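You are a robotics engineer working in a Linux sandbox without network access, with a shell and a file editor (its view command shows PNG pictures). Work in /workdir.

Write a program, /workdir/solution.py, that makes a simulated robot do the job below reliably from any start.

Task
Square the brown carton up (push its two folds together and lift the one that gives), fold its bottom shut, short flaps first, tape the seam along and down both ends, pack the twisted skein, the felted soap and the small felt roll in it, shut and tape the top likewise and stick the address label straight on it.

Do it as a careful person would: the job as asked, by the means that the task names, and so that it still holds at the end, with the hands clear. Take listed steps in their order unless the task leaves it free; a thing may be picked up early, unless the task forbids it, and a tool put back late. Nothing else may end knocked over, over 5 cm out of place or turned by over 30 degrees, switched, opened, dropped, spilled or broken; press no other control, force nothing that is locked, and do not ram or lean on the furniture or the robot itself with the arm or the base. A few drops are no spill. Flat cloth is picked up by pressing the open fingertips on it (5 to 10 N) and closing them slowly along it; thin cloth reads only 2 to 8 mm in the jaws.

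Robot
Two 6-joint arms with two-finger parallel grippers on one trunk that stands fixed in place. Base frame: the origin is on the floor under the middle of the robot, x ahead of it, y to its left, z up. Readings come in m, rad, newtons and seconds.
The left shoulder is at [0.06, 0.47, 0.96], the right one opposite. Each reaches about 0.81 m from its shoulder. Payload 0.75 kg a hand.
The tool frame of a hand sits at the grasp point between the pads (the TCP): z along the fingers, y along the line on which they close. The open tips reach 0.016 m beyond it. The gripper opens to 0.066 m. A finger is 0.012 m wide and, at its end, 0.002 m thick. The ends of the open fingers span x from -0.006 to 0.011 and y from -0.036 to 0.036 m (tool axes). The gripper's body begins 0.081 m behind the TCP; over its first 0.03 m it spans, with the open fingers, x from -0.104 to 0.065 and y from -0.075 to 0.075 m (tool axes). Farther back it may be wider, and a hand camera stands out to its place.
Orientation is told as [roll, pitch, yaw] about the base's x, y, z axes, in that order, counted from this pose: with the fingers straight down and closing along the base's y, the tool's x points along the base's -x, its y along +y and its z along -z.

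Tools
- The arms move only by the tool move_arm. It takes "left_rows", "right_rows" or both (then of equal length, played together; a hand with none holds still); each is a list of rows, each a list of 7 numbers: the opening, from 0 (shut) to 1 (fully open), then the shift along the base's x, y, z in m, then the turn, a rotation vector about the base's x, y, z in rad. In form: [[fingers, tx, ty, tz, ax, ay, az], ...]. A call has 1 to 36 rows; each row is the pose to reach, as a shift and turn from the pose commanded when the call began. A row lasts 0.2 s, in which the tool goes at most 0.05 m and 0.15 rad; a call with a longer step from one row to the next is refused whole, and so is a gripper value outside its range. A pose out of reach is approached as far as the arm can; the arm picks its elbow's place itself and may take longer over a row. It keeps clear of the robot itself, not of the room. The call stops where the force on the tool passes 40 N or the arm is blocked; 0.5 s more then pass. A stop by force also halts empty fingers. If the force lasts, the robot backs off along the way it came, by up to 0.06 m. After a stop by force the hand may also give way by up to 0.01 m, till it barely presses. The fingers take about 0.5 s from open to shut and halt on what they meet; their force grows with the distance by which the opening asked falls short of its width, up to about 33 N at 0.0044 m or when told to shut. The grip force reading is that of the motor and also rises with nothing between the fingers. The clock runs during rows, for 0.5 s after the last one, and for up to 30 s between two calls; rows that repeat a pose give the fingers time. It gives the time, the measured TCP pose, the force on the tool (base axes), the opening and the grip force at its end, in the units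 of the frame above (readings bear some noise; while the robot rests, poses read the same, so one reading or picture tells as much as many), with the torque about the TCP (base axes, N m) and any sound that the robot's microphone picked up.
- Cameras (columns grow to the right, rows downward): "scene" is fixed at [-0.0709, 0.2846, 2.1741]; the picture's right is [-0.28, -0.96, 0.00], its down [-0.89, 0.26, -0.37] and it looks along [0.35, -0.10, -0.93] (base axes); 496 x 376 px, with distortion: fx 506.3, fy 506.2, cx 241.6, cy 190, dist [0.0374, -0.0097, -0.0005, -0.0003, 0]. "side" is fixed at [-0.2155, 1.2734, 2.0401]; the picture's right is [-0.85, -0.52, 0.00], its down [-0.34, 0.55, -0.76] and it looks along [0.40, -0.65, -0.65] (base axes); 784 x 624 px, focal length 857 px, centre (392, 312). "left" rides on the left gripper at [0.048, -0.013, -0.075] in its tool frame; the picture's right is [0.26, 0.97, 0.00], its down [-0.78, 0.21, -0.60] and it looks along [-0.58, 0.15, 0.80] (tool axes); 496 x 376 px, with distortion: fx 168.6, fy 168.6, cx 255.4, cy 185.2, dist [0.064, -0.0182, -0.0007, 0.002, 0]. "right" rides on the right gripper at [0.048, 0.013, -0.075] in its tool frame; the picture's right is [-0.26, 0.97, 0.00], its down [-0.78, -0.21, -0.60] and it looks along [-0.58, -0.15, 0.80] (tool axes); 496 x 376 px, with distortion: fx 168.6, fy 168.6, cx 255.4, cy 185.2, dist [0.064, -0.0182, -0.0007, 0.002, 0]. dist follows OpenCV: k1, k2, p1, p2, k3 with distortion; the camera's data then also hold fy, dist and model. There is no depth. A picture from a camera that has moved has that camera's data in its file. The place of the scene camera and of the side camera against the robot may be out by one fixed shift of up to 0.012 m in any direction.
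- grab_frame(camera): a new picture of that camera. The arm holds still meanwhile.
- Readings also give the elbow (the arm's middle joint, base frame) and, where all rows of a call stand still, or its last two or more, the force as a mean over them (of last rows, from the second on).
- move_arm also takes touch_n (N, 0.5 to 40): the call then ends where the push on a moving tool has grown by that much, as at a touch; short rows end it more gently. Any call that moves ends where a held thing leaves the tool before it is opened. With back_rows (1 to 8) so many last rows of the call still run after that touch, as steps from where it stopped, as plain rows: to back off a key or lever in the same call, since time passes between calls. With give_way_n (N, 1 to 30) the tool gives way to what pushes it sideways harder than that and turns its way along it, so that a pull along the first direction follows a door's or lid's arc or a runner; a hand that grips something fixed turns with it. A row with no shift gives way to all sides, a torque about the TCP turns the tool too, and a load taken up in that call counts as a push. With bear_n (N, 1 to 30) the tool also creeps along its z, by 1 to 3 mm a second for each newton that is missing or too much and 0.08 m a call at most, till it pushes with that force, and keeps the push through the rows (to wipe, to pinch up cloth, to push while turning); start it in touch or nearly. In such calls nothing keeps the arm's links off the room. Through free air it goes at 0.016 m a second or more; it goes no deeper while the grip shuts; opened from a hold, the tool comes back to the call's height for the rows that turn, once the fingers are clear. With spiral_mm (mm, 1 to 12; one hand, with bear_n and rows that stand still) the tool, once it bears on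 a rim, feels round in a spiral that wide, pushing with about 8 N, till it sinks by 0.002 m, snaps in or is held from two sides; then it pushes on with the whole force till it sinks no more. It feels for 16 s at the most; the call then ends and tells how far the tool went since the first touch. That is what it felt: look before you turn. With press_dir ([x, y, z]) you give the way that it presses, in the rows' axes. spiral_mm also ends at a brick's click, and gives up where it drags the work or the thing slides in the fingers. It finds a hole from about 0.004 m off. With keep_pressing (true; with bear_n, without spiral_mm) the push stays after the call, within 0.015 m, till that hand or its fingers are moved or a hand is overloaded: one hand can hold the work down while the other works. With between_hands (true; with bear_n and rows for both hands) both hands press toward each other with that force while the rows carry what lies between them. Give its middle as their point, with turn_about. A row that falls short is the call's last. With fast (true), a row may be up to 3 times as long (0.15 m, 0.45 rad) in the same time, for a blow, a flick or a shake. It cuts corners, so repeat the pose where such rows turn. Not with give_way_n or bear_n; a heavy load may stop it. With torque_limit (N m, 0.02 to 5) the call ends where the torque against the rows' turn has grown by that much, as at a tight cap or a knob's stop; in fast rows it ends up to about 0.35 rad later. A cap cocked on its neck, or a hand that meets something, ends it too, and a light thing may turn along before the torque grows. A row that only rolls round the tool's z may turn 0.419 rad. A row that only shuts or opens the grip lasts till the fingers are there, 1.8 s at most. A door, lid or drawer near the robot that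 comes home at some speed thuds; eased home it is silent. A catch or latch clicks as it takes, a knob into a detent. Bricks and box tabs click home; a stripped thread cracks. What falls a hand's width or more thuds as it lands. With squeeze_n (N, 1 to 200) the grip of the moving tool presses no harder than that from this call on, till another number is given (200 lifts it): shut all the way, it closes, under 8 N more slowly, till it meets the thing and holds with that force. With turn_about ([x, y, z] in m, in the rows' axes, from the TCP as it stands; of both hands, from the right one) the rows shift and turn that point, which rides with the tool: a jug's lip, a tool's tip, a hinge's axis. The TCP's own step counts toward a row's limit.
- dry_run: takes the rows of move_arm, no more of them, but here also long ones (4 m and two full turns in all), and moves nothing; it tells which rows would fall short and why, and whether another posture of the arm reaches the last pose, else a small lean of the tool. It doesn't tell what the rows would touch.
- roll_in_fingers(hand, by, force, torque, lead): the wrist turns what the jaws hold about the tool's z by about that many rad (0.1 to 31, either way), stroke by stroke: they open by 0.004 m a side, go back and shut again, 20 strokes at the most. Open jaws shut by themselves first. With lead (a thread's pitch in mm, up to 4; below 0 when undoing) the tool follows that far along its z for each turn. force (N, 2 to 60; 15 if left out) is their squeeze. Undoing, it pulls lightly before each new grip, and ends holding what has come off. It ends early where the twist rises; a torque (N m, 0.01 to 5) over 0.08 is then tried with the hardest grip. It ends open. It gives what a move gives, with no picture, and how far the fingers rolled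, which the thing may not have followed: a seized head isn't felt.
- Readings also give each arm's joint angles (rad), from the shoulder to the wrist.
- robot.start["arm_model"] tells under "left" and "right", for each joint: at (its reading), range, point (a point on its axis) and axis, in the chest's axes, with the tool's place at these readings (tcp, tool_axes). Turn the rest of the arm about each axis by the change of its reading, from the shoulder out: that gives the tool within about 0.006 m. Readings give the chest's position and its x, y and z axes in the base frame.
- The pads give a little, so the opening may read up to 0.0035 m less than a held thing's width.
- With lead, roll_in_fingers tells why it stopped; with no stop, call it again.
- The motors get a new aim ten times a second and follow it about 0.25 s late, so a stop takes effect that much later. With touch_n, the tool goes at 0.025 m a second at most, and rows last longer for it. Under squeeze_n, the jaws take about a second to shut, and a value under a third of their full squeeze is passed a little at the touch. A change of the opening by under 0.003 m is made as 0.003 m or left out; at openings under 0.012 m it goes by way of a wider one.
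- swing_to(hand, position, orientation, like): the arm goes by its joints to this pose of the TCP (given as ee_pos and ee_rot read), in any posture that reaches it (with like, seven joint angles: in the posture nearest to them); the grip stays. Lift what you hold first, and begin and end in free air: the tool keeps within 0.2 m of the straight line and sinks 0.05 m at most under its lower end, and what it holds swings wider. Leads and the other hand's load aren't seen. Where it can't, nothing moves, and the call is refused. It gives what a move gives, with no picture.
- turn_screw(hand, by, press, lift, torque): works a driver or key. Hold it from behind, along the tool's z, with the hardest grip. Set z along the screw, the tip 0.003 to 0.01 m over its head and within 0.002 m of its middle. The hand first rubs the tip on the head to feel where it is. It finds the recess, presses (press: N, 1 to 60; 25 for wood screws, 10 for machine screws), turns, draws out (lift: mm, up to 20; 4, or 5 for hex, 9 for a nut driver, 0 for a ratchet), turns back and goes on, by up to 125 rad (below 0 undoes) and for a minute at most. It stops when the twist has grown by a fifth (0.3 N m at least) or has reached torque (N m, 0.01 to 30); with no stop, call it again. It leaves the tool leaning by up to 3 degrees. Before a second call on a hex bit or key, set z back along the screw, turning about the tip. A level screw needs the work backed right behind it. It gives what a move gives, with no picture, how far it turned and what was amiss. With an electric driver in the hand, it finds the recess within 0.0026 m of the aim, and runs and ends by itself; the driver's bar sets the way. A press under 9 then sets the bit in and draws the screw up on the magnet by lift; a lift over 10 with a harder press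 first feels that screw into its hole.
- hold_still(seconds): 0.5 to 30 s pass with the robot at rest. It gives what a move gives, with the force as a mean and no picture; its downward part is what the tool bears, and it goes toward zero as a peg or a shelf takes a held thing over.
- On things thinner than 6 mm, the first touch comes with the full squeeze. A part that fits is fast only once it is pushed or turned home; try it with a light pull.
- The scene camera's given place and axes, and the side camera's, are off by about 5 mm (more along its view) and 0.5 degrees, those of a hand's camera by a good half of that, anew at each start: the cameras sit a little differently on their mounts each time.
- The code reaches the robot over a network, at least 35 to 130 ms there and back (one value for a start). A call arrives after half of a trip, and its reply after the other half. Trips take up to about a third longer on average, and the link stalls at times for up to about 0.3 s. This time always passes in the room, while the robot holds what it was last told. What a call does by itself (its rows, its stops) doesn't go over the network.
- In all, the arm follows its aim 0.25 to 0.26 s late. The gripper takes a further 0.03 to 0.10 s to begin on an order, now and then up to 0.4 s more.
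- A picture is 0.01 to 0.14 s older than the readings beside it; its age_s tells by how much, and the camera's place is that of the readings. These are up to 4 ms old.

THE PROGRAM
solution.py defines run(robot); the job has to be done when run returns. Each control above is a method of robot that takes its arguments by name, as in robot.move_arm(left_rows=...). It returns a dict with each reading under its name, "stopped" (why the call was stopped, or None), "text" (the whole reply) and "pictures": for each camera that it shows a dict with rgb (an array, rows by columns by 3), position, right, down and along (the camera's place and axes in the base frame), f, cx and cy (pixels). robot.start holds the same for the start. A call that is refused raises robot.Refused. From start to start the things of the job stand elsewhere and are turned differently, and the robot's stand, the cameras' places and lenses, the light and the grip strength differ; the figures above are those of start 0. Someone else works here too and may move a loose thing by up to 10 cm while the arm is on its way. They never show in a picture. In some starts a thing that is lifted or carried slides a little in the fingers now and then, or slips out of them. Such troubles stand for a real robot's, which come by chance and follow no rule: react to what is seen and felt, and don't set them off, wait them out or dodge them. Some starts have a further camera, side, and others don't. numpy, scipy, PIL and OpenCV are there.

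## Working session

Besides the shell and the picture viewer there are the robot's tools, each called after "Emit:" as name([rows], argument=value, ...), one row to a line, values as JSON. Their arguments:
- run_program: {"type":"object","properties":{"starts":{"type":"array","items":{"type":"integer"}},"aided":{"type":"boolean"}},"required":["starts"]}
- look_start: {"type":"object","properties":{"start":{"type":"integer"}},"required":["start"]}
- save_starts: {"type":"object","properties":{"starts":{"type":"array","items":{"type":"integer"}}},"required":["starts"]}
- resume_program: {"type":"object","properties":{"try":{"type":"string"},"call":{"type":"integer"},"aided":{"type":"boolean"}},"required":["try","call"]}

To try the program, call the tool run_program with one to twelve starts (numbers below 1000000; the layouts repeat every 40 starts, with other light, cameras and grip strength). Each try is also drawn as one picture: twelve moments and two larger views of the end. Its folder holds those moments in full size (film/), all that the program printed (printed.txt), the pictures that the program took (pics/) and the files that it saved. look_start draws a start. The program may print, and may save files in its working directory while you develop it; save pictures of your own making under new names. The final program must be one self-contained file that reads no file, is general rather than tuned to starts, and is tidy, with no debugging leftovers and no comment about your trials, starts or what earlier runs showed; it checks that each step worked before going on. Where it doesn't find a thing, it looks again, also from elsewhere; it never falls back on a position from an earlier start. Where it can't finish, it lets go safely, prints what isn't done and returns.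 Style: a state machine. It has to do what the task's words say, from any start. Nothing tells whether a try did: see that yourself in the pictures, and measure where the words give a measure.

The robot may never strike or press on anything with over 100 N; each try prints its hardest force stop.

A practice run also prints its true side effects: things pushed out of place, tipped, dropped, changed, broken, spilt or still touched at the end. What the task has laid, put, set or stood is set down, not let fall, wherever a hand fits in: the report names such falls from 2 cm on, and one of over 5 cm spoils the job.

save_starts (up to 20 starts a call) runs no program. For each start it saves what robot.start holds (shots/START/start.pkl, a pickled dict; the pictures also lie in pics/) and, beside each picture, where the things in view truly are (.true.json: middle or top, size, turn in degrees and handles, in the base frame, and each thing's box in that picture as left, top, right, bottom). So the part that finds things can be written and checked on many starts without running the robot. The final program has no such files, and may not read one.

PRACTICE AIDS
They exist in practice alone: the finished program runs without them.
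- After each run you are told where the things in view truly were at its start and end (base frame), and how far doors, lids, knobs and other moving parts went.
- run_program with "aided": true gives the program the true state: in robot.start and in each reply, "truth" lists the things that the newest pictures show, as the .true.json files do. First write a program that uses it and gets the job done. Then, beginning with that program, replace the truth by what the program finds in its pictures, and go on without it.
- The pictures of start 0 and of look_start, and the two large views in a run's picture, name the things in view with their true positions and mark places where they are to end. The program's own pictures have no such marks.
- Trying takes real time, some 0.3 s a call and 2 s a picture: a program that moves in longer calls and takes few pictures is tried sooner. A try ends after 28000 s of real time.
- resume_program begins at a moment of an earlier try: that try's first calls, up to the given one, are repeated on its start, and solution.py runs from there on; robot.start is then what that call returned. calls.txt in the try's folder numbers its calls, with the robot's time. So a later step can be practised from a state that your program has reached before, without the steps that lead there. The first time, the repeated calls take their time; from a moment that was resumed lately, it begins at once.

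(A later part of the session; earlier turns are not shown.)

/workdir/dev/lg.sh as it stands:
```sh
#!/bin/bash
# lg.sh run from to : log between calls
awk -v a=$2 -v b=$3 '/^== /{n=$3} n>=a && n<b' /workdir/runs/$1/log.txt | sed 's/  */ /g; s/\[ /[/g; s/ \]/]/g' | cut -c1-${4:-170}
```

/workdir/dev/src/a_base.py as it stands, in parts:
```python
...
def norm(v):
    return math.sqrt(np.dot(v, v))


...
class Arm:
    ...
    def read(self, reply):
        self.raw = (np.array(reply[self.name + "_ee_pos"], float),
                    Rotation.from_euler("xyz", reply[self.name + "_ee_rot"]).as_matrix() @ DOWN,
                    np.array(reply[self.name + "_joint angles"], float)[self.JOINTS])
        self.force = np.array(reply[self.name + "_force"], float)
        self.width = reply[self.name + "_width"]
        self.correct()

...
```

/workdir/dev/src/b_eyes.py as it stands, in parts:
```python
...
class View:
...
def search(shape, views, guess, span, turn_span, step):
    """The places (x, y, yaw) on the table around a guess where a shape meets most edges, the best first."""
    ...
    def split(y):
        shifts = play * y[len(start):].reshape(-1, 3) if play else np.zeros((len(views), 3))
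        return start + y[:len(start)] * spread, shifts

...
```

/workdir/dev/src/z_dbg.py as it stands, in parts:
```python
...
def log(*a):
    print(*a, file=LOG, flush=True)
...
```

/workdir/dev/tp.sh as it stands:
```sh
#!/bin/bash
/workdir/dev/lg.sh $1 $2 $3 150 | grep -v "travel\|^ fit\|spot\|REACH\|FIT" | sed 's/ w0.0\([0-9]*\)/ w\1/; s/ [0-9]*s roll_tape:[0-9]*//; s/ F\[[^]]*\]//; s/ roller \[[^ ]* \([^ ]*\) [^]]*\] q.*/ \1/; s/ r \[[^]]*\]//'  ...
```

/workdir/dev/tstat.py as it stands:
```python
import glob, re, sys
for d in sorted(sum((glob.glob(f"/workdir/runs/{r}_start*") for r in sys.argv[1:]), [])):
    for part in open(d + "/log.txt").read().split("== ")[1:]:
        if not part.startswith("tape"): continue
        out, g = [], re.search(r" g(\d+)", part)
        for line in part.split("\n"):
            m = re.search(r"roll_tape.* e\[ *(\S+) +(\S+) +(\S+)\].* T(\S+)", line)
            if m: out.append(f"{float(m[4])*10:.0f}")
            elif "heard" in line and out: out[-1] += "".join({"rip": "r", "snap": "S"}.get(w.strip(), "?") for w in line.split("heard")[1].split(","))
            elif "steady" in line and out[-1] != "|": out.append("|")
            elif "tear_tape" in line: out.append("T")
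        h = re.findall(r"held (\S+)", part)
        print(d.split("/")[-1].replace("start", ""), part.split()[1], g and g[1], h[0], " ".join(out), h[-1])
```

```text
truly, at the end (base frame, m): brown carton middle [0.402, -0.06, 0.792], turned 155.0 degrees; twisted skein middle [0.387, -0.025, 0.766], turned 152.0 degrees; brown carton inside top [0.432, 0.005, 0.748], turned 155.0 degrees; felted soap middle [0.422, 0.044, 0.762], turned 155.0 degrees; small felt roll middle [0.398, 0.011, 0.789], turned -25.0 degrees; address label middle [0.413, -0.015, 0.845], turned -115.0 degrees; brown carton front top flap middle [0.417, -0.028, 0.843], turned to 90.3 degrees (shut 90.0, open 0.0); brown carton right top flap middle [0.365, 0.038, 0.839], turned to 90.0 degrees (shut 90.0, open 0.0); brown carton back top flap middle [0.442, 0.041, 0.843], turned to 90.3 degrees (shut 90.0, open 0.0); brown carton left top flap middle [0.494, -0.025, 0.838], turned to 91.3 degrees (shut 90.0, open 0.0); brown carton back wall middle [0.456, 0.073, 0.792], turned to 92.8 degrees (shut 90.0, open 0.0); brown carton right wall middle [0.332, 0.051, 0.792], turned to 87.2 degrees (shut 90.0, open 0.0); brown carton left wall middle [0.527, -0.038, 0.792], turned to 87.2 degrees (shut 90.0, open 0.0); teal tape gun middle [0.531, -0.2, 0.769], turned -3.0 degrees; brown carton front bottom flap middle [0.417, -0.028, 0.742], turned to 90.0 degrees (shut 90.0, open 0.0); brown carton back bottom flap middle [0.442, 0.041, 0.742], turned to 90.0 degrees (shut 90.0, open 0.0)
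truly, parts that move: brown carton back bottom flap turns from 90 (shut) to 0 (open) degrees: 0 at the start, 0 to 90.4 on the way, 90 at the end; brown carton front bottom flap turns from 90 (shut) to 0 (open) degrees: 0 at the start, -5 to 90.7 on the way, 90 at the end; brown carton left wall turns from 90 (shut) to 0 (open) degrees: 2 at the start, 2 to 135 on the way, 87.2 at the end; brown carton back wall turns from 90 (shut) to 0 (open) degrees: 178 at the start, 45 to 178 on the way, 92.8 at the end; brown carton left bottom flap turns from 90 (shut) to 0 (open) degrees: 0 at the start, -2.2 to 105.4 on the way, 89.7 at the end; brown carton left top flap turns from 90 (shut) to 0 (open) degrees: 0 at the start, -1.9 to 164 on the way, 91.3 at the end; brown carton front top flap turns from 90 (shut) to 0 (open) degrees: 0 at the start, -35.8 to 90.4 on the way, 90.3 at the end; brown carton back top flap turns from 90 (shut) to 0 (open) degrees: 0 at the start, -36.7 to 90.4 on the way, 90.3 at the end
  FIT 235 bot 0.406 0.001 -27 sh-7 q0.78 -12,0,-0@90/90 -5,-2,-0@90/90 -11,3,-0@90/90 -16,5,-0@90/90
survey@0 make_room@31 slide@31 inspect_lying@37 make_room@41 square@41 inspect_lying@60 make_room@64 square@64 inspect_lying@83 stand_up@87 short@101 crease_far@120 near@133 right@156 left@162 take_gun@169 right_gun@177 tape@180 put_gun@217 check_tape@222 tip_over@230 set_upright@244 spread@258 pick@270 stow@281 pick@293 stow@305 pick@318 stow@331 pick@342 gather@348 short@360 crease_far@385 near@398 right@421 left@427 take_gun@434 right_gun@442 tape@445 put_gun@482 check_tape@487 take_label@498 stick_label@511 press_label@532 -> done

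start 84: the program ran to its end; ended at 1076 s after 604 calls; force stops 9, the hardest at 40 N; side effects: order gun is still touched; picture: runs/140_start84/film.png
truly, at the start (base frame, m): brown carton middle [0.415, 0.21, 0.742], turned -90.0 degrees; twisted skein middle [0.376, 0.577, 0.758], turned -174.0 degrees; brown carton inside top [0.37, 0.21, 0.813], turned -90.0 degrees; felted soap middle [0.362, 0.468, 0.756], turned -18.0 degrees; small felt roll middle [0.534, 0.409, 0.759], turned 97.0 degrees; address label middle [0.445, -0.31, 0.815], turned -90.0 degrees; brown carton back bottom flap middle [0.329, 0.07, 0.751], turned to 0.0 degrees (shut 90.0, open 0.0); brown carton back wall middle [0.415, 0.07, 0.751], turned to 178.0 degrees (shut 90.0, open 0.0); brown carton front bottom flap middle [0.329, 0.21, 0.742], turned to 0.0 degrees (shut 90.0, open 0.0); teal tape gun middle [0.439, -0.143, 0.769], turned 6.0 degrees; leaflet middle [0.634, 0.42, 0.887], turned -90.0 degrees; brown carton back top flap middle [0.501, 0.07, 0.751], turned to 0.0 degrees (shut 90.0, open 0.0); brown carton left bottom flap middle [0.333, 0.245, 0.748], turned to 0.0 degrees (shut 90.0, open 0.0); brown carton left wall middle [0.415, 0.245, 0.748], turned to 2.0 degrees (shut 90.0, open 0.0); brown carton front top flap middle [0.501, 0.21, 0.742], turned to 0.0 degrees (shut 90.0, open 0.0); brown carton left top flap middle [0.497, 0.245, 0.748], turned to 0.0 degrees (shut 90.0, open 0.0)
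truly, at the end (base frame, m): brown carton middle [0.37, 0.001, 0.792], turned 158.0 degrees; twisted skein middle [0.351, 0.034, 0.766], turned 160.0 degrees; brown carton inside top [0.397, 0.067, 0.748], turned 158.0 degrees; felted soap middle [0.385, 0.107, 0.762], turned -25.0 degrees; small felt roll middle [0.354, 0.072, 0.784], turned 160.0 degrees; address label middle [0.445, -0.31, 0.815], turned -90.0 degrees; brown carton right top flap middle [0.328, 0.096, 0.839], turned to 90.0 degrees (shut 90.0, open 0.0); brown carton right wall middle [0.295, 0.108, 0.792], turned to 87.6 degrees (shut 90.0, open 0.0); teal tape gun middle [0.583, -0.036, 0.879], turned -171.0 degrees; brown carton back top flap middle [0.405, 0.103, 0.843], turned to 90.0 degrees (shut 90.0, open 0.0); brown carton front top flap middle [0.383, 0.034, 0.843], turned to 90.3 degrees (shut 90.0, open 0.0); brown carton back wall middle [0.418, 0.136, 0.792], turned to 92.4 degrees (shut 90.0, open 0.0); brown carton back bottom flap middle [0.405, 0.103, 0.742], turned to 90.0 degrees (shut 90.0, open 0.0); brown carton front bottom flap middle [0.383, 0.034, 0.742], turned to 90.0 degrees (shut 90.0, open 0.0); brown carton left top flap middle [0.46, 0.041, 0.839], turned to 90.0 degrees (shut 90.0, open 0.0); brown carton left wall middle [0.494, 0.029, 0.792], turned to 87.6 degrees (shut 90.0, open 0.0)
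truly, parts that move: brown carton back bottom flap turns from 90 (shut) to 0 (open) degrees: 0 at the start, -1.5 to 90.4 on the way, 90 at the end; brown carton back wall turns from 90 (shut) to 0 (open) degrees: 178 at the start, 45 to 178 on the way, 92.4 at the end; brown carton front bottom flap turns from 90 (shut) to 0 (open) degrees: 0 at the start, -4.9 to 90.9 on the way, 90 at the end; brown carton back top flap turns from 90 (shut) to 0 (open) degrees: 0 at the start, -36 to 90.3 on the way, 90 at the end; brown carton left bottom flap turns from 90 (shut) to 0 (open) degrees: 0 at the start, -2.2 to 109.5 on the way, 89.7 at the end; brown carton left wall turns from 90 (shut) to 0 (open) degrees: 2 at the start, 2 to 135 on the way, 87.6 at the end; brown carton front top flap turns from 90 (shut) to 0 (open) degrees: 0 at the start, -37.1 to 90.4 on the way, 90.3 at the end; brown carton left top flap turns from 90 (shut) to 0 (open) degrees: 0 at the start, -3.6 to 158 on the way, 90 at the end
pe [0.03 0.07 0.65 0.65 0.63 0.64 0.63 0.48 0.44 0.02 0.02]
  STOP 542 in row 5 (right hand): the force on the tool passed its limit at 40 N (the reading
tape: stopped in row 5 (right hand): the force on the tool passed its limit at 40 N (the readings are from after the stop); the commanded pose is now the measured one
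  STOP 544 in row 4 (right hand): the force on the tool passed its limit at 40 N (the reading
recover: stopped in row 4 (right hand): the force on the tool passed its limit at 40 N (the readings are from after the stop); the commanded pose is now the measured one
recover: stopped in row 7 (right hand): the force on the tool passed its limit at 40 N (the readings are from after the stop); the commanded pose is now the measured one
recover: stopped in row 7 (right hand): the force on the tool passed its limit at 40 N (the readings are from after the stop); the commanded pose is now the measured one
recover: stopped in row 7 (right hand): the force on the tool passed its limit at 40 N (the readings are from after the stop); the commanded pose is now the measured one
recover: stopped in row 6 (right hand): the force on the tool passed its limit at 40 N (the readings are from after the stop); the commanded pose is now the measured one
tape: stopped in row 6 (right hand): the force on the tool passed its limit at 40 N (the readings are from after the stop); the commanded pose is now the measured one
recover: stopped in row 5 (right hand): the force on the tool passed its limit at 40 N (the readings are from after the stop); the commanded pose is now the measured one
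recover: stopped in row 6 (right hand): the force on the tool passed its limit at 40 N (the readings are from after the stop); the commanded pose is now the measured one
survey@0 make_room@31 slide@31 inspect_lying@35 make_room@39 square@39 inspect_lying@58 stand_up@62 short@76 crease_far@95 near@109 right@132 left@138 take_gun@145 right_gun@153 tape@156 put_gun@193 check_tape@198 tip_over@206 set_upright@220 spread@234 pick@246 stow@257 pick@269 stow@282 pick@295 stow@306 pick@316 gather@322 short@334 crease_far@359 near@371 right@394 left@400 take_gun@407 right_gun@415 tape@418 right_gun@458 tape@461 put_gun@482 check_tape@487 shove@495 check_tape@509 left@517 take_gun@524 right_gun@532 tape@535 recover@542 recover@544 recover@546 recover@548 recover@550 recover@552 inspect@563 check_tape@567 left@575 take_gun@582 right_gun@590 tape@593 recover@600 recover@602 recover@604 -> recover

start 85: the program ran to its end; ended at 925 s after 525 calls; force stops 0; side effects: none; picture: runs/140_start85/film.png
truly, at the start (base frame, m): brown carton middle [0.422, 0.247, 0.742], turned -72.0 degrees; twisted skein middle [0.352, 0.605, 0.758], turned 81.0 degrees; brown carton inside top [0.379, 0.233, 0.813], turned -72.0 degrees; felted soap middle [0.432, 0.432, 0.756], turned -76.0 degrees; small felt roll middle [0.483, 0.611, 0.759], turned 141.0 degrees; address label middle [0.499, -0.306, 0.815], turned -103.0 degrees; brown carton back bottom flap middle [0.383, 0.088, 0.751], turned to 0.0 degrees (shut 90.0, open 0.0); brown carton front bottom flap middle [0.34, 0.221, 0.742], turned to 0.0 degrees (shut 90.0, open 0.0); brown carton back wall middle [0.465, 0.114, 0.751], turned to 178.0 degrees (shut 90.0, open 0.0); brown carton left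 bottom flap middle [0.332, 0.255, 0.748], turned to 0.0 degrees (shut 90.0, open 0.0); brown carton left wall middle [0.411, 0.281, 0.748], turned to 2.0 degrees (shut 90.0, open 0.0); brown carton back top flap middle [0.547, 0.141, 0.751], turned to 0.0 degrees (shut 90.0, open 0.0); brown carton left top flap middle [0.489, 0.306, 0.748], turned to 0.0 degrees (shut 90.0, open 0.0); leaflet middle [0.638, 0.353, 0.887], turned -85.0 degrees; teal tape gun middle [0.539, -0.127, 0.769], turned 11.0 degrees; brown carton front top flap middle [0.504, 0.274, 0.742], turned to 0.0 degrees (shut 90.0, open 0.0)
truly, at the end (base frame, m): brown carton middle [0.356, -0.029, 0.792], turned 156.0 degrees; twisted skein middle [0.342, 0.006, 0.766], turned 160.0 degrees; brown carton inside top [0.385, 0.037, 0.748], turned 156.0 degrees; felted soap middle [0.374, 0.078, 0.762], turned -25.0 degrees; small felt roll middle [0.354, 0.04, 0.786], turned 160.0 degrees; address label middle [0.367, 0.018, 0.845], turned -114.0 degrees; brown carton front top flap middle [0.371, 0.004, 0.843], turned to 90.2 degrees (shut 90.0, open 0.0); brown carton right top flap middle [0.318, 0.068, 0.839], turned to 90.0 degrees (shut 90.0, open 0.0); brown carton back top flap middle [0.395, 0.072, 0.843], turned to 90.3 degrees (shut 90.0, open 0.0); brown carton left top flap middle [0.447, 0.008, 0.839], turned to 90.0 degrees (shut 90.0, open 0.0); brown carton back wall middle [0.409, 0.105, 0.792], turned to 92.5 degrees (shut 90.0, open 0.0); brown carton right wall middle [0.285, 0.081, 0.792], turned to 87.5 degrees (shut 90.0, open 0.0); brown carton left wall middle [0.48, -0.006, 0.792], turned to 87.5 degrees (shut 90.0, open 0.0); brown carton front bottom flap middle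 [0.371, 0.004, 0.742], turned to 90.0 degrees (shut 90.0, open 0.0); brown carton back bottom flap middle [0.395, 0.072, 0.742], turned to 90.0 degrees (shut 90.0, open 0.0); brown carton left bottom flap middle [0.447, 0.008, 0.745], turned to 89.7 degrees (shut 90.0, open 0.0)
truly, parts that move: brown carton back bottom flap turns from 90 (shut) to 0 (open) degrees: 0 at the start, 0 to 90.4 on the way, 90 at the end; brown carton front bottom flap turns from 90 (shut) to 0 (open) degrees: 0 at the start, -4.8 to 90.6 on the way, 90 at the end; brown carton back wall turns from 90 (shut) to 0 (open) degrees: 178 at the start, 45 to 178 on the way, 92.5 at the end; brown carton left bottom flap turns from 90 (shut) to 0 (open) degrees: 0 at the start, -1.5 to 104.3 on the way, 89.7 at the end; brown carton left wall turns from 90 (shut) to 0 (open) degrees: 2 at the start, 2 to 135 on the way, 87.5 at the end; brown carton back top flap turns from 90 (shut) to 0 (open) degrees: 0 at the start, -34.9 to 90.4 on the way, 90.3 at the end; brown carton left top flap turns from 90 (shut) to 0 (open) degrees: 0 at the start, -2.9 to 160.2 on the way, 90 at the end; brown carton front top flap turns from 90 (shut) to 0 (open) degrees: 0 at the start, -36.7 to 90.4 on the way, 90.2 at the end
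  choose right [0.17, 53.205, 12.0] [ 0.9  1.1  0.6  0.   1.3 -0. ] 7.98
survey@0 make_room@32 slide@32 inspect_lying@38 make_room@42 square@42 inspect_lying@62 stand_up@66 short@80 crease_far@99 near@113 right@136 left@142 take_gun@149 right_gun@157 tape@160 put_gun@197 check_tape@202 tip_over@210 set_upright@224 spread@238 pick@250 stow@260 pick@272 stow@284 pick@297 stow@310 pick@321 gather@327 short@339 crease_far@364 near@378 right@401 left@407 take_gun@414 right_gun@422 tape@427 put_gun@464 check_tape@469 take_label@480 stick_label@491 press_label@512 -> done

start 86: the program ran to its end; ended at 902 s after 524 calls; force stops 0; side effects: none; picture: runs/140_start86/film.png
truly, at the start (base frame, m): brown carton middle [0.515, 0.11, 0.742], turned -90.0 degrees; twisted skein middle [0.471, 0.307, 0.758], turned 158.0 degrees; brown carton inside top [0.47, 0.11, 0.813], turned -90.0 degrees; felted soap middle [0.503, 0.471, 0.756], turned 102.0 degrees; small felt roll middle [0.379, 0.472, 0.759], turned -114.0 degrees; address label middle [0.545, -0.41, 0.815], turned -90.0 degrees; brown carton left bottom flap middle [0.433, 0.145, 0.748], turned to 0.0 degrees (shut 90.0, open 0.0); brown carton back bottom flap middle [0.429, -0.03, 0.751], turned to 0.0 degrees (shut 90.0, open 0.0); brown carton front bottom flap middle [0.429, 0.11, 0.742], turned to 0.0 degrees (shut 90.0, open 0.0); brown carton left wall middle [0.515, 0.145, 0.748], turned to 2.0 degrees (shut 90.0, open 0.0); brown carton back wall middle [0.515, -0.03, 0.751], turned to 178.0 degrees (shut 90.0, open 0.0); brown carton left top flap middle [0.597, 0.145, 0.748], turned to 0.0 degrees (shut 90.0, open 0.0); leaflet middle [0.734, 0.32, 0.887], turned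 -90.0 degrees; brown carton front top flap middle [0.601, 0.11, 0.742], turned to 0.0 degrees (shut 90.0, open 0.0); brown carton back top flap middle [0.601, -0.03, 0.751], turned to 0.0 degrees (shut 90.0, open 0.0)
truly, at the end (base frame, m): brown carton middle [0.391, -0.059, 0.792], turned 153.0 degrees; twisted skein middle [0.378, -0.022, 0.766], turned 151.0 degrees; brown carton inside top [0.423, 0.005, 0.748], turned 153.0 degrees; felted soap middle [0.416, 0.045, 0.762], turned 154.0 degrees; small felt roll middle [0.388, 0.014, 0.789], turned -26.0 degrees; address label middle [0.403, -0.015, 0.845], turned -118.0 degrees; brown carton right top flap middle [0.358, 0.04, 0.839], turned to 90.0 degrees (shut 90.0, open 0.0); brown carton front top flap middle [0.407, -0.027, 0.843], turned to 90.3 degrees (shut 90.0, open 0.0); brown carton back top flap middle [0.434, 0.04, 0.843], turned to 90.3 degrees (shut 90.0, open 0.0); brown carton left top flap middle [0.484, -0.027, 0.839], turned to 90.0 degrees (shut 90.0, open 0.0); brown carton back wall middle [0.451, 0.072, 0.792], turned to 92.5 degrees (shut 90.0, open 0.0); brown carton right wall middle [0.325, 0.055, 0.792], turned to 87.5 degrees (shut 90.0, open 0.0); brown carton left wall middle [0.516, -0.042, 0.792], turned to 87.5 degrees (shut 90.0, open 0.0); brown carton front bottom flap middle [0.407, -0.027, 0.742], turned to 90.0 degrees (shut 90.0, open 0.0); brown carton back bottom flap middle [0.434, 0.04, 0.742], turned to 90.0 degrees (shut 90.0, open 0.0); teal tape gun middle [0.54, -0.251, 0.769], turned 7.0 degrees
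truly, parts that move: brown carton left bottom flap turns from 90 (shut) to 0 (open) degrees: 0 at the start, -2.3 to 105.8 on the way, 89.7 at the end; brown carton back bottom flap turns from 90 (shut) to 0 (open) degrees: 0 at the start, -1.5 to 90.4 on the way, 90 at the end; brown carton front bottom flap turns from 90 (shut) to 0 (open) degrees: 0 at the start, -4.5 to 90.5 on the way, 90 at the end; brown carton left wall turns from 90 (shut) to 0 (open) degrees: 2 at the start, 2 to 135 on the way, 87.5 at the end; brown carton back wall turns from 90 (shut) to 0 (open) degrees: 178 at the start, 45 to 178 on the way, 92.5 at the end; brown carton left top flap turns from 90 (shut) to 0 (open) degrees: 0 at the start, -4.8 to 160.2 on the way, 90 at the end; brown carton front top flap turns from 90 (shut) to 0 (open) degrees: 0 at the start, -35.7 to 90.4 on the way, 90.3 at the end; brown carton back top flap turns from 90 (shut) to 0 (open) degrees: 0 at the start, -34.8 to 90.3 on the way, 90.3 at the end
survey@0 make_room@32 slide@32 inspect_lying@38 make_room@42 square@42 inspect_lying@61 stand_up@65 short@79 crease_far@98 near@112 right@135 left@141 take_gun@148 right_gun@156 tape@159 put_gun@198 check_tape@203 tip_over@211 set_upright@225 spread@239 pick@251 stow@261 pick@273 stow@286 pick@299 stow@309 pick@320 gather@326 short@338 crease_far@363 near@376 right@399 left@405 take_gun@412 right_gun@420 tape@423 put_gun@460 check_tape@465 take_label@476 stick_label@491 press_label@511 -> done

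start 87: the program ran to its end; ended at 890 s after 527 calls; force stops 0; side effects: none; picture: runs/140_start87/film.png
truly, at the start (base frame, m): brown carton middle [0.365, 0.091, 0.742], turned -71.0 degrees; twisted skein middle [0.337, 0.307, 0.758], turned -175.0 degrees; brown carton inside top [0.323, 0.076, 0.813], turned -71.0 degrees; felted soap middle [0.495, 0.263, 0.756], turned 169.0 degrees; small felt roll middle [0.389, 0.438, 0.759], turned -119.0 degrees; address label middle [0.535, -0.459, 0.815], turned -86.0 degrees; brown carton back bottom flap middle [0.329, -0.07, 0.751], turned to 0.0 degrees (shut 90.0, open 0.0); leaflet middle [0.634, 0.27, 0.887], turned -90.0 degrees; brown carton back wall middle [0.411, -0.042, 0.751], turned to 178.0 degrees (shut 90.0, open 0.0); brown carton front bottom flap middle [0.283, 0.062, 0.742], turned to 0.0 degrees (shut 90.0, open 0.0); brown carton right wall middle [0.423, -0.075, 0.744], turned to 2.0 degrees (shut 90.0, open 0.0); brown carton left bottom flap middle [0.276, 0.097, 0.748], turned to 0.0 degrees (shut 90.0, open 0.0); brown carton left wall middle [0.353, 0.124, 0.748], turned to 2.0 degrees (shut 90.0, open 0.0); brown carton left top flap middle [0.431, 0.151, 0.748], turned to 0.0 degrees (shut 90.0, open 0.0); brown carton back top flap middle [0.492, -0.013, 0.751], turned to 0.0 degrees (shut 90.0, open 0.0); bobbin winder plug middle [0.752, 0.31, 0.995], turned 90.0 degrees
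truly, at the end (base frame, m): brown carton middle [0.371, -0.053, 0.792], turned 156.0 degrees; twisted skein middle [0.354, -0.02, 0.766], turned -21.0 degrees; brown carton inside top [0.4, 0.012, 0.748], turned 156.0 degrees; felted soap middle [0.39, 0.051, 0.762], turned -27.0 degrees; small felt roll middle [0.363, 0.017, 0.786], turned -22.0 degrees; address label middle [0.382, -0.008, 0.845], turned -115.0 degrees; brown carton front top flap middle [0.385, -0.021, 0.843], turned to 90.3 degrees (shut 90.0, open 0.0); brown carton right top flap middle [0.332, 0.043, 0.839], turned to 90.0 degrees (shut 90.0, open 0.0); brown carton back top flap middle [0.409, 0.047, 0.843], turned to 90.3 degrees (shut 90.0, open 0.0); brown carton left top flap middle [0.462, -0.016, 0.838], turned to 91.4 degrees (shut 90.0, open 0.0); brown carton back wall middle [0.424, 0.08, 0.792], turned to 92.2 degrees (shut 90.0, open 0.0); brown carton right wall middle [0.299, 0.056, 0.792], turned to 87.8 degrees (shut 90.0, open 0.0); teal tape gun middle [0.422, -0.279, 0.769], turned -4.0 degrees; brown carton left wall middle [0.495, -0.029, 0.792], turned to 87.8 degrees (shut 90.0, open 0.0); brown carton front bottom flap middle [0.385, -0.021, 0.742], turned to 90.0 degrees (shut 90.0, open 0.0); brown carton back bottom flap middle [0.409, 0.047, 0.742], turned to 90.0 degrees (shut 90.0, open 0.0)
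truly, parts that move: brown carton back bottom flap turns from 90 (shut) to 0 (open) degrees: 0 at the start, 0 to 90.4 on the way, 90 at the end; brown carton back wall turns from 90 (shut) to 0 (open) degrees: 178 at the start, 45 to 178 on the way, 92.2 at the end; brown carton front bottom flap turns from 90 (shut) to 0 (open) degrees: 0 at the start, -4.4 to 90.9 on the way, 90 at the end; brown carton right wall turns from 90 (shut) to 0 (open) degrees: 2 at the start, 2 to 135 on the way, 87.8 at the end; brown carton left bottom flap turns from 90 (shut) to 0 (open) degrees: 0 at the start, -1.3 to 107.8 on the way, 89.7 at the end; brown carton left wall turns from 90 (shut) to 0 (open) degrees: 2 at the start, 2 to 135 on the way, 87.8 at the end; brown carton left top flap turns from 90 (shut) to 0 (open) degrees: 0 at the start, -1.6 to 163.6 on the way, 91.4 at the end; brown carton back top flap turns from 90 (shut) to 0 (open) degrees: 0 at the start, -35.7 to 90.4 on the way, 90.3 at the end
  FIT 218 on  0.353 0.050 1 sh1 q0.82 -7,6,1@3/-1 -7,1,-1@1/1 ? -8,1,2@6/5
survey@0 make_room@31 square@31 inspect_lying@50 stand_up@54 short@68 crease_far@87 near@101 right@124 left@130 take_gun@137 right_gun@145 tape@150 put_gun@191 check_tape@196 tip_over@204 set_upright@218 spread@232 pick@244 stow@254 pick@267 stow@280 pick@294 stow@304 pick@315 gather@321 short@333 crease_far@358 near@371 right@394 left@400 take_gun@407 right_gun@415 tape@420 put_gun@460 check_tape@465 take_label@477 stick_label@493 press_label@514 -> done

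start 88: the program ran to its end; ended at 1092 s after 636 calls; force stops 5, the hardest at 40 N; side effects: none; picture: runs/140_start88/film.png
truly, at the start (base frame, m): brown carton middle [0.46, 0.125, 0.742], turned -87.0 degrees; twisted skein middle [0.377, 0.327, 0.758], turned 96.0 degrees; brown carton inside top [0.415, 0.122, 0.813], turned -87.0 degrees; felted soap middle [0.474, 0.333, 0.756], turned -94.0 degrees; small felt roll middle [0.496, 0.465, 0.759], turned -143.0 degrees; address label middle [0.563, -0.435, 0.815], turned -72.0 degrees; brown carton left bottom flap middle [0.375, 0.155, 0.748], turned to 0.0 degrees (shut 90.0, open 0.0); brown carton left wall middle [0.458, 0.16, 0.748], turned to 2.0 degrees (shut 90.0, open 0.0); brown carton back bottom flap middle [0.382, -0.02, 0.751], turned to 0.0 degrees (shut 90.0, open 0.0); brown carton left top flap middle [0.54, 0.165, 0.748], turned to 0.0 degrees (shut 90.0, open 0.0); brown carton front bottom flap middle [0.374, 0.12, 0.742], turned to 0.0 degrees (shut 90.0, open 0.0); leaflet middle [0.718, 0.324, 0.887], turned -89.0 degrees; brown carton back wall middle [0.468, -0.015, 0.751], turned to 178.0 degrees (shut 90.0, open 0.0); brown carton front top flap middle [0.546, 0.13, 0.742], turned to 0.0 degrees (shut 90.0, open 0.0); brown carton back top flap middle [0.554, -0.01, 0.751], turned to 0.0 degrees (shut 90.0, open 0.0); teal tape gun middle [0.514, -0.268, 0.769], turned 3.0 degrees
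truly, at the end (base frame, m): brown carton middle [0.396, -0.056, 0.792], turned 154.0 degrees; twisted skein middle [0.379, -0.024, 0.766], turned 154.0 degrees; brown carton inside top [0.427, 0.009, 0.748], turned 154.0 degrees; felted soap middle [0.419, 0.049, 0.762], turned -27.0 degrees; small felt roll middle [0.39, 0.012, 0.781], turned -26.0 degrees; address label middle [0.424, -0.019, 0.845], turned 64.0 degrees; brown carton front top flap middle [0.412, -0.024, 0.843], turned to 90.3 degrees (shut 90.0, open 0.0); brown carton right top flap middle [0.361, 0.042, 0.839], turned to 90.0 degrees (shut 90.0, open 0.0); brown carton back top flap middle [0.437, 0.044, 0.843], turned to 90.3 degrees (shut 90.0, open 0.0); brown carton left top flap middle [0.488, -0.022, 0.839], turned to 90.3 degrees (shut 90.0, open 0.0); brown carton back wall middle [0.453, 0.076, 0.792], turned to 92.8 degrees (shut 90.0, open 0.0); brown carton right wall middle [0.328, 0.056, 0.792], turned to 87.2 degrees (shut 90.0, open 0.0); brown carton left wall middle [0.521, -0.036, 0.792], turned to 87.2 degrees (shut 90.0, open 0.0); brown carton front bottom flap middle [0.412, -0.024, 0.742], turned to 90.0 degrees (shut 90.0, open 0.0); teal tape gun middle [0.52, -0.276, 0.769], turned 3.0 degrees; brown carton back bottom flap middle [0.437, 0.044, 0.742], turned to 90.0 degrees (shut 90.0, open 0.0)
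truly, parts that move: brown carton left bottom flap turns from 90 (shut) to 0 (open) degrees: 0 at the start, -1.9 to 104.7 on the way, 89.7 at the end; brown carton left wall turns from 90 (shut) to 0 (open) degrees: 2 at the start, 2 to 135 on the way, 87.2 at the end; brown carton back bottom flap turns from 90 (shut) to 0 (open) degrees: 0 at the start, 0 to 90.3 on the way, 90 at the end; brown carton left top flap turns from 90 (shut) to 0 (open) degrees: 0 at the start, -2.5 to 172 on the way, 90.3 at the end; brown carton front bottom flap turns from 90 (shut) to 0 (open) degrees: 0 at the start, -4.4 to 90.7 on the way, 90 at the end; brown carton back wall turns from 90 (shut) to 0 (open) degrees: 178 at the start, 45 to 178 on the way, 92.8 at the end; brown carton front top flap turns from 90 (shut) to 0 (open) degrees: 0 at the start, -36.2 to 90.4 on the way, 90.3 at the end; brown carton back top flap turns from 90 (shut) to 0 (open) degrees: 0 at the start, -34.7 to 90.4 on the way, 90.3 at the end
  REACH square:1520 right short 0.021 to [0.458 0.059 0.83 ] q [ 0.87  1.01  0.75  0.19  0.98 -0.8 ]
  REACH square:1521 right short 0.021 to [ 0.452 -0.074  0.971] q [ 0.78  0.82  0.58  0.    1.75 -0.82]
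  FIT 149 bot 0.417 -0.002 -25 sh-1 q0.71 4,-2,1@93/93 1,-2,-0@9/1 2,-5,1@105/103 5,-5,2@91/91
  FIT 238 on  0.403 0.053 3 sh1 q0.81 -4,-0,1@2/-1 -5,-4,-1@7/1 -3,-9,0@19/1 -1,-4,2@7/7
  STOP 432 in row 9 (right hand): the held thing left the tool; the commanded pose is now the
take_gun: stopped in row 9 (right hand): the held thing left the tool; the commanded pose is now the measured one
  STOP 476 in row 6 (right hand): the force on the tool passed its limit at 40 N (the reading
tape: stopped in row 6 (right hand): the force on the tool passed its limit at 40 N (the readings are from after the stop); the commanded pose is now the measured one
recover: stopped in row 4 (right hand): the force on the tool passed its limit at 40 N (the readings are from after the stop); the commanded pose is now the measured one
recover: stopped in row 7 (right hand): the force on the tool passed its limit at 40 N (the readings are from after the stop); the commanded pose is now the measured one
recover: stopped in row 7 (right hand): the force on the tool passed its limit at 40 N (the readings are from after the stop); the commanded pose is now the measured one
recover: stopped in row 6 (right hand): the force on the tool passed its limit at 40 N (the readings are from after the stop); the commanded pose is now the measured one
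survey@0 make_room@31 slide@31 inspect_lying@35 make_room@39 clear@39 make_room@51 square@51 inspect_lying@70 stand_up@74 short@88 crease_far@107 near@120 right@143 left@152 take_gun@159 right_gun@167 tape@170 put_gun@207 check_tape@212 tip_over@220 set_upright@234 spread@248 pick@260 stow@270 pick@282 stow@293 pick@306 stow@319 pick@332 gather@338 short@350 crease_far@375 near@388 right@411 left@417 take_gun@424 recover@432 inspect@437 right@441 left@447 take_gun@454 right_gun@465 tape@469 recover@476 recover@478 recover@480 recover@482 recover@484 inspect@495 right@499 left@505 take_gun@512 right_gun@520 tape@523 put_gun@560 check_tape@565 take_label@576 stick_label@600 press_label@623 -> done
```

```bash
cd /workdir; python3 dev/tstat.py 140; dev/lg.sh 140_start88 424 486 170 | grep -v "^ fit\|spot\|tips\|STOP\|TROUBLE\|raised" | sed 's/ roller.* q/ q/' | awk '/== inspect/{skip=1} /== take_gun/{skip=0} !skip'
```

```text
140_80 180 34 32/-0 2 9r 7r 2 5r 7r | 7rr 6rr 5rr 5 5 8 9r 7r 7r TS 34/2
140_80 445 33 35/-0 1 9r 6Srr 2 9r 9r | 6rr 5rrr 5rr 5 6 9r 9 7r 7rSr TS 36/4
140_84 156 32 30/-0 2 9r 6r 2 4r 6r |r 5rr 4rr 5rr 5 6 8r 9 7r 9r TS 30/4
140_84 418 33 36/-0 2 8r 7rr 1 9r 14 | 6r 4rrr 3rr 8r 10r 8r 13r 10r 13r 10r 14r Tr 33/-9
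140_84 461 33 31/-0 2 2 2 2 1 2 3 3 2 T 31/-0
140_84 535 33 36/0 2 8rSr 2r 36/-1
140_84 593 33 36/0 1 8rSr 2r 35/-2
140_85 160 33 30/-1 2 9r 7r 3r 4 4r | 5rr 4rrr 5rr 4 6 8r 9 8r 8r TS 30/3
140_85 427 33 36/0 1 9r 6rr 3 5r 6r | 6rr 5rrr 6rr 6 7 8r 10 8r 8r TS 38/3
140_86 159 33 33/1 2 8 10r 7r 1 10r 6r | 4rr 5rrr 6rr 6 8 9r 10 10r 8r TS 31/4
140_86 423 33 44/0 1 8r 7rr 2 8r 7r | 6rr 5rrr 6rr 4r 8 9 10 7r 8rSr TS 46/4
140_87 150 21 36/0 2 8 9 9r 7r 2 4r 6rr | 5rr 3rr 5rr 6 6 7 8r 7r 7r TS 32/12
140_87 420 21 42/-0 2 8 11rSr 7SrSrr 2 7r 6r | 6rr 4rr 5rr 6 7 8 11r 7r 8rSr TS 42/8
140_88 170 33 30/0 2 8r 6r 2 4r 4r | 4rr 4rrr 6rr 4 4 7 9r 7r 7r TS 31/2
140_88 469 33 42/0 2 7rSr 2r 42/-1
140_88 523 33 36/-0 2 9r 6rr 1 10r 7r | 4rr 5rrr 5rr 5 5 7r 10 7r 8r TSrS 35/4
140_93 163 28 28/-0 2 7r 6r 3r 3 6rr | 5rr 4rrr 6rr 5 5 7 8r 6 8r TS 24/5
140_93 432 28 33/-0 1 9r 6r 2r 6r 7r | 6rr 5rr 6rr 5 6 7 9r 6 6rSr TS 33/3
== take_gun 424
 choose right [35.0, 0.0] [0.5 0.1 2.1 -0.7 0.4 -2.1] 0.91
 [425 745s travel:534] r [0.465 -0.293 0.887] e[-1 -1 1] r0 F[0 1 3] w0.0659
 [428 747s reach_for:1281] r [0.464 -0.3 0.795] e[-1 -2 -1] r0 F[-1 0 2] w0.0659
 [430 748s take_gun:1781] r [0.465 -0.298 0.758] e[0 1 2] r0 F[-3 -2 4] w0.0659
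 [431 750s jaws:404] r [0.467 -0.297 0.758] e[2 1 2] r0 F[-2 -1 2] w0.0216
 [432 753s take_gun:1788] r [0.469 -0.297 0.871] e[0 0 0] r0 F[0 1 0] w0.0 T0.03 g26
== recover 432
 [433 756s free_hands:1227] r [0.434 -0.311 0.983] e[-2 0 -8] r1 F[2 0 -5] w0.0
 [434 757s settle:415] r [0.436 -0.311 0.99] e[-1 0 -1] r0 F[1 0 -4] w0.0
 [435 758s jaws:404] l [0.348 0.031 0.848] e[0 -1 2] r1 F[-2 3 4] w0.0656
 [436 760s let_go:1561] l [0.331 0.041 0.901] e[1 0 2] r1 F[3 -7 -1] w0.0659
 [437 762s free_hands:1227] l [0.311 0.073 1.022] e[2 -2 2] r1 F[0 0 -4] w0.0659
== take_gun 454
 choose right [35.0, 0.0] [0.5 -0. 2.3 -0.7 0.4 -2.1] 0.98
 [455 796s travel:534] r [0.419 -0.32 0.885] e[-1 -1 -1] r0 F[6 3 -2] w0.0659
 choose right [40.0, -6.0] [0.4 -0. 2.3 -1. 0.3 -1.9] 1.53
 [458 798s travel:534] r [0.447 -0.337 0.886] e[-1 1 -1] r0 F[0 1 2] w0.0659
 [461 800s reach_for:1281] r [0.449 -0.337 0.796] e[1 0 0] r0 F[1 -1 2] w0.0659
 [463 801s take_gun:1781] r [0.448 -0.336 0.758] e[0 1 1] r0 F[-3 -1 4] w0.0659
 [464 803s jaws:404] r [0.449 -0.335 0.758] e[0 2 1] r1 F[-4 0 6] w0.0219
 [465 806s take_gun:1788] r [0.447 -0.338 0.886] e[-2 0 -1] r1 F[3 -1 -8] w0.0216 T0.27 g33
== right_gun 465
 held 42/-0 q0.81
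 choose right [0.04, -70.0] [0.3 0.3 1.5 0.9 1.1 -1.] 0.11
 [468 814s travel:534] r [0.492 -0.166 1.04] e[1 0 2] r1 F[1 -1 -1] w0.0216 T0.21 g33
 held 42/0 q0.80
== tape 469
 choose right [] [0.6 0.6 0.9 0.4 0.9 -0.7] 0.71
 [470 818s travel:534] r [0.564 -0.048 1.068] e[-5 1 4] r1 F[-9 -6 -7] w0.0216 T0.29 g33
 held 42/0 q0.81
 [472 821s roll_tape:1849] r [0.61 -0.068 0.98] e[2 -1 2] r1 F[-12 -7 -6] w0.0216 T0.17 g34
 rips0
 held 42/0 q0.81
 [474 823s roll_tape:1849] r [0.588 -0.05 0.963] e[-9 12 -12] r4 F[20 6 -5] w0.0216 T0.71 g33
 heard rip, snap, rip
 rips2
 held 42/-1 q0.81
 TEXT time_s: 824.7 | left_ee_pos: [0.3426, 0.0439, 0.8625] | left_ee_rot: [-0.016, -0.609, -0.401] | left_force: [-0.9, 2.2, 3.3] | left_wrist_torque: [-0.16, 0.07, -0.1
 [476 825s roll_tape:1849] r [0.58 -0.047 0.952] e[0 0 0] r0 F[-11 -6 -5] w0.0219 T0.19 g33
 heard rip
== recover 476
 [477 826s free_hands:1225] r [0.607 -0.059 0.954] e[1 2 2] r1 F[-12 -5 -5] w0.0216 T0.12 g33
 TEXT time_s: 827.4 | left_ee_pos: [0.3425, 0.0438, 0.8627] | left_ee_rot: [-0.014, -0.609, -0.401] | left_force: [-1.2, 2.9, 4.2] | left_wrist_torque: [-0.05, 0.02, 0.01
 [478 827s free_hands:1227] r [0.598 -0.066 0.923] e[0 0 0] r0 F[-13 -6 -6] w0.0216 T0.23 g33
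 heard snap
== recover 478
 [479 829s free_hands:1225] r [0.617 -0.083 0.921] e[0 3 -2] r1 F[4 2 3] w0.0216 T0.46 g32
 REACH free_hands:1225 right short 0.006 to [0.615 -0.097 0.934] q [0.42 0.98 0.58 0.64 1.19 -0.82]
 TEXT time_s: 830.7 | left_ee_pos: [0.3423, 0.0438, 0.863] | left_ee_rot: [-0.012, -0.609, -0.404] | left_force: [-1.2, 3.3, 3.4] | left_wrist_torque: [-0.11, -0.02, -0.1
 [480 831s free_hands:1227] r [0.6 -0.096 0.915] e[0 0 0] r0 F[-14 -7 -5] w0.0216 T0.24 g33
== recover 480
 [481 832s free_hands:1225] r [0.621 -0.115 0.915] e[1 3 0] r1 F[-15 -4 -4] w0.0216 T0.19 g32
 TEXT time_s: 833.9 | left_ee_pos: [0.3423, 0.0437, 0.8632] | left_ee_rot: [-0.012, -0.609, -0.405] | left_force: [-0.8, 1.9, 3.6] | left_wrist_torque: [-0.1, 0.01, -0.08
 [482 834s free_hands:1227] r [0.605 -0.123 0.909] e[0 0 0] r0 F[-14 -6 -3] w0.0216 T0.25 g33
== recover 482
 [483 835s free_hands:1225] r [0.622 -0.146 0.908] e[1 2 -1] r1 F[-13 -4 -3] w0.0216 T0.12 g33
 TEXT time_s: 837.0 | left_ee_pos: [0.3423, 0.0437, 0.8634] | left_ee_rot: [-0.01, -0.609, -0.405] | left_force: [-1.5, 1.4, 3.2] | left_wrist_torque: [-0.05, 0.03, -0.02
 [484 837s free_hands:1227] r [0.605 -0.153 0.901] e[0 0 0] r0 F[-14 -5 -5] w0.0216 T0.30 g33
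== recover 484
 [485 838s free_hands:1225] r [0.618 -0.178 0.9] e[0 3 -1] r1 F[-14 -3 -4] w0.0216 T0.25 g33
 [486 842s free_hands:1227] r [0.573 -0.202 0.998] e[1 1 -23] r2 F[5 1 -7] w0.0216 T0.28 g33
 [487 843s settle:415] r [0.574 -0.202 1.021] e[1 1 0] r0 F[4 1 -7] w0.0216 T0.25 g33
 choose right [] [0.5 0.1 2. -0.5 0.5 -2.3] 0.41
 [489 853s travel:534] r [0.466 -0.289 0.895] e[-3 1 10] r3 F[0 1 -1] w0.0216 T0.45 g33
 [490 856s put_back:1210] r [0.469 -0.291 0.767] e[-1 -2 9] r1 F[-2 -1 2] w0.0219 T0.46 g33
 [491 858s jaws:404] r [0.469 -0.291 0.766] e[-1 -1 9] r1 F[-2 -1 2] w0.0656
 [492 860s put_back:1213] r [0.472 -0.289 0.893] e[2 1 7] r1 F[2 1 -4] w0.0656
 [493 861s jaws:404] l [0.347 0.031 0.848] e[0 0 2] r0 F[-2 3 4] w0.0656
 [494 863s let_go:1561] l [0.329 0.039 0.905] e[1 -1 5] r1 F[3 -6 -2] w0.0659
 [495 865s free_hands:1227] l [0.308 0.071 1.023] e[1 -3 3] r1 F[0 0 -4] w0.0659
```

```bash
cd /workdir; cat > tmp/ft.py <<'E'
import glob, re, sys, numpy as np
rows = []
for d in sorted(sum((glob.glob(f"/workdir/runs/{r}_start*") for r in sys.argv[1:]), [])):
    F = {int(l.split()[0]): np.array(l.split()[1:], float) for l in open(f"{d}/forces.txt")}
    for part in open(d + "/log.txt").read().split("== ")[1:]:
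        if not part.startswith("tape"): continue
        ns = [int(n) for n in re.findall(r"\[(\d+) \d+s roll_tape", part)]
        rows.append((F[ns[1]][13 + 3], f"{d.split('/')[-1].replace('start', '')}@{part.split()[1]} q3 {F[ns[0]][16]:.2f} {F[ns[1]][16]:.2f} q2 {F[ns[1]][14]:.2f} F{np.linalg.norm(F[ns[1]][20:23]):.0f} c{re.search(r'choose right.* (\S+)\n', part)[1]} {'STOP' if 'passed its' in part else ''}"))
for r in sorted(rows)[:26]: print(r[1])
E
python3 tmp/ft.py 132 137 138 140 | paste - -; dev/tp.sh 140_start84 407 419 | tail -32 | cut -c1-110; grep "FIT" runs/140_start84/log.txt | tail -12 | cut -c1-110
```

```text
132_36@250 q3 0.53 0.55 q2 0.83 F3 c2.33 	132_36@225 q3 0.56 0.59 q2 0.81 F10 c3.17 
140_84@535 q3 0.69 0.74 q2 0.86 F14 c0.77 STOP	140_84@593 q3 0.71 0.79 q2 0.84 F22 c0.79 STOP
140_88@469 q3 0.74 0.81 q2 0.81 F21 c0.71 STOP	132_25@159 q3 0.77 0.83 q2 0.66 F22 c0.70 
137_53@467 q3 0.79 0.84 q2 0.73 F16 c0.72 	137_53@220 q3 0.81 0.85 q2 0.73 F20 c0.70 
140_93@163 q3 0.86 0.87 q2 0.68 F16 c0.66 	140_86@423 q3 0.85 0.87 q2 0.74 F17 c0.62 
137_53@285 q3 0.83 0.89 q2 0.70 F21 c0.66 	137_53@401 q3 0.85 0.90 q2 0.70 F19 c0.72 
140_84@418 q3 0.88 0.91 q2 0.78 F19 c0.62 	140_88@523 q3 0.90 0.92 q2 0.77 F17 c0.60 
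138_83@416 q3 0.87 0.93 q2 0.73 F19 c0.59 	137_43@426 q3 0.88 0.94 q2 0.69 F17 c0.59 
137_53@761 q3 0.87 0.95 q2 0.75 F20 c0.62 	137_43@501 q3 0.91 0.97 q2 0.70 F19 c0.54 
140_88@170 q3 0.95 0.98 q2 0.63 F16 c0.54 	137_40@201 q3 0.99 0.98 q2 0.61 F5 c0.54 
138_81@428 q3 0.95 0.98 q2 0.70 F19 c0.52 	132_25@429 q3 0.95 0.98 q2 0.69 F19 c0.53 
137_40@545 q3 0.95 0.98 q2 0.73 F14 c0.55 	140_93@432 q3 0.96 0.99 q2 0.74 F18 c0.56 
140_80@445 q3 0.93 0.99 q2 0.74 F19 c0.56 	140_84@461 q3 0.98 1.01 q2 0.74 F11 c0.57 
== take_gun 407
 choose right [35.0, 0.0] [0.9 0.2 2. -0.8 0.6 -1.7] 0.77
 [411 750s reach_for:1281] e[-1 0 2] r0 w659
 [413 752s take_gun:1781] e[1 -2 1] r0 w659
 [414 754s jaws:404] e[2 -1 0] r0 w217
 [415 756s take_gun:1788] e[0 -2 -5] r1 w217 T0.28 g33
== right_gun 415 h 36/-0 0.032
 choose right [0.04, -70.0] [0.5 0.2 1.6 1. 0.9 -1.] 0.11 h 35/-0 0.032
== tape 418
 choose right [] [0.7 0.6 1. 0.4 0.7 -0.7] 0.62 h 36/-0 0.032
 [421] e[0 0 0] r0 w217 T0.16 g33 n0 h 35/-0 0.032
 [423] e[-10 14 -7] r4 w219 T0.84 g33 H rip n1 h 35/-2 0.028
 [425] e[-16 14 -11] r6 w222 T0.72 g33 H rip, rip h 35/-4 0.023
 [427] e[5 -6 -10] r1 w219 T0.13 g33 h 36/-2 0.028
 [429] e[23 -14 -12] r5 w219 T0.86 g33 H rip h 36/-2 0.027
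 [431] e[34 -13 -15] r6 w239 T1.38 g33 n3
 [432 787s tape:1906] l [0.353 0.19 0.896] e[0 0 -1] r0 w517
 choose left [-90.0] [0.4 0.6 1.5 0.8 1.2 -0.3] 0.08
 [434 792s steady:1894] l [0.421 0.108 0.858] e[-1 -2 1] r0 w
 [435 794s steady:1895] l [0.418 0.111 0.837] e[-4 1 -8] r1 w h 37/1 0.035
 [437] e[32 -3 -21] r5 w217 T0.57 g34 H rip h 37/-1 0.03
 [439] e[9 12 -10] r2 w222 T0.39 g33 H rip, rip, rip h 37/-5 0.022
 [441] e[4 7 6] r1 w222 T0.27 g33 H rip, rip n6 h 37/-5 0.021
 [443] e[0 3 4] r4 w222 T0.75 g33 H rip n1 h 36/-5 0.021
 [445] e[9 -1 -1] r5 w224 T0.98 g33 H rip n1 h 36/-5 0.019
 [447] e[3 -2 -8] r3 w224 T0.84 g33 H rip n1 h 36/-6 0.019
 [449] e[9 -3 -10] r6 w232 T1.27 g33 H rip n1 h 36/-8 0.012
 [451] e[2 -3 -15] r3 w234 T1.01 g33 H rip n1 h 33/-7 0.015
 [453] e[10 -2 -12] r7 w238 T1.29 g34 H rip n1 h 33/-9 0.007
 [455] e[3 -3 -18] r3 w238 T0.95 g33 H rip n1 h 33/-9 0.008
 [457] e[14 -2 -9] r7 w239 T1.35 g33 H rip n1
 [458 825s tear_tape:1883] e[-3 0 -49] r1 w217 T0.23 g33 H rip
  FIT 385 upr 0.387 0.074 -24 sh3 q0.86 0,0,-0@89/88 -1,1,-0@-7/-6 1,1,-0@70/62 1,0,-0@-5/-6
  FIT 394 upr 0.388 0.073 -24 sh2 q0.81 1,-1,-0@92/88 1,-0,-0@2/7 1,1,-0@101/103 1,0,-0@-5/-7
  FIT 400 upr 0.387 0.072 -24 sh3 q0.79 0,0,-0@90/90 -1,1,-0@7/8 1,-0,-0@102/103 2,-1,-0@89/90
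  FIT 407 upr 0.390 0.073 -24 sh1 q0.81 3,1,-0@90/90 3,0,-0@90/90 3,0,-0@90/90 2,0,-0@90/90
  FIT 491 upr 0.300 0.118 -24 sh3 q0.86 1,-0,-0@90/90 1,1,-0@90/90 2,1,-0@90/90 2,0,-0@90/90
  FIT 500 upr 0.300 0.118 -24 sh2 q0.85 1,1,-0@90/90 1,1,-0@90/90 1,-0,-0@90/90 1,-0,-0@90/90
  FIT 509 upr 0.391 0.076 -22 sh3 q0.89 1,2,-0@90/90 0,1,-0@90/90 1,0,-0@90/90 2,1,-0@90/90
  FIT 513 upr 0.391 0.076 -22 sh3 q0.87 1,1,-0@90/90 0,1,-0@90/90 1,1,-0@90/90 2,1,-0@90/90
  FIT 524 upr 0.394 0.072 -21 sh2 q0.82 3,0,-0@90/90 4,0,-0@90/90 3,0,-0@90/90 2,0,-0@90/90
  FIT 567 upr 0.393 0.072 -21 sh2 q0.89 2,0,-0@90/90 1,0,-0@90/90 2,0,-0@90/90 2,0,-0@90/90
  FIT 571 upr 0.393 0.073 -21 sh2 q0.89 2,1,-0@90/90 1,1,-0@90/90 2,1,-0@90/90 1,1,-0@90/90
  FIT 582 upr 0.397 0.069 -21 sh2 q0.82 3,-0,-0@90/90 4,0,-0@90/90 3,-0,-0@90/90 2,-0,-0@90/90
```

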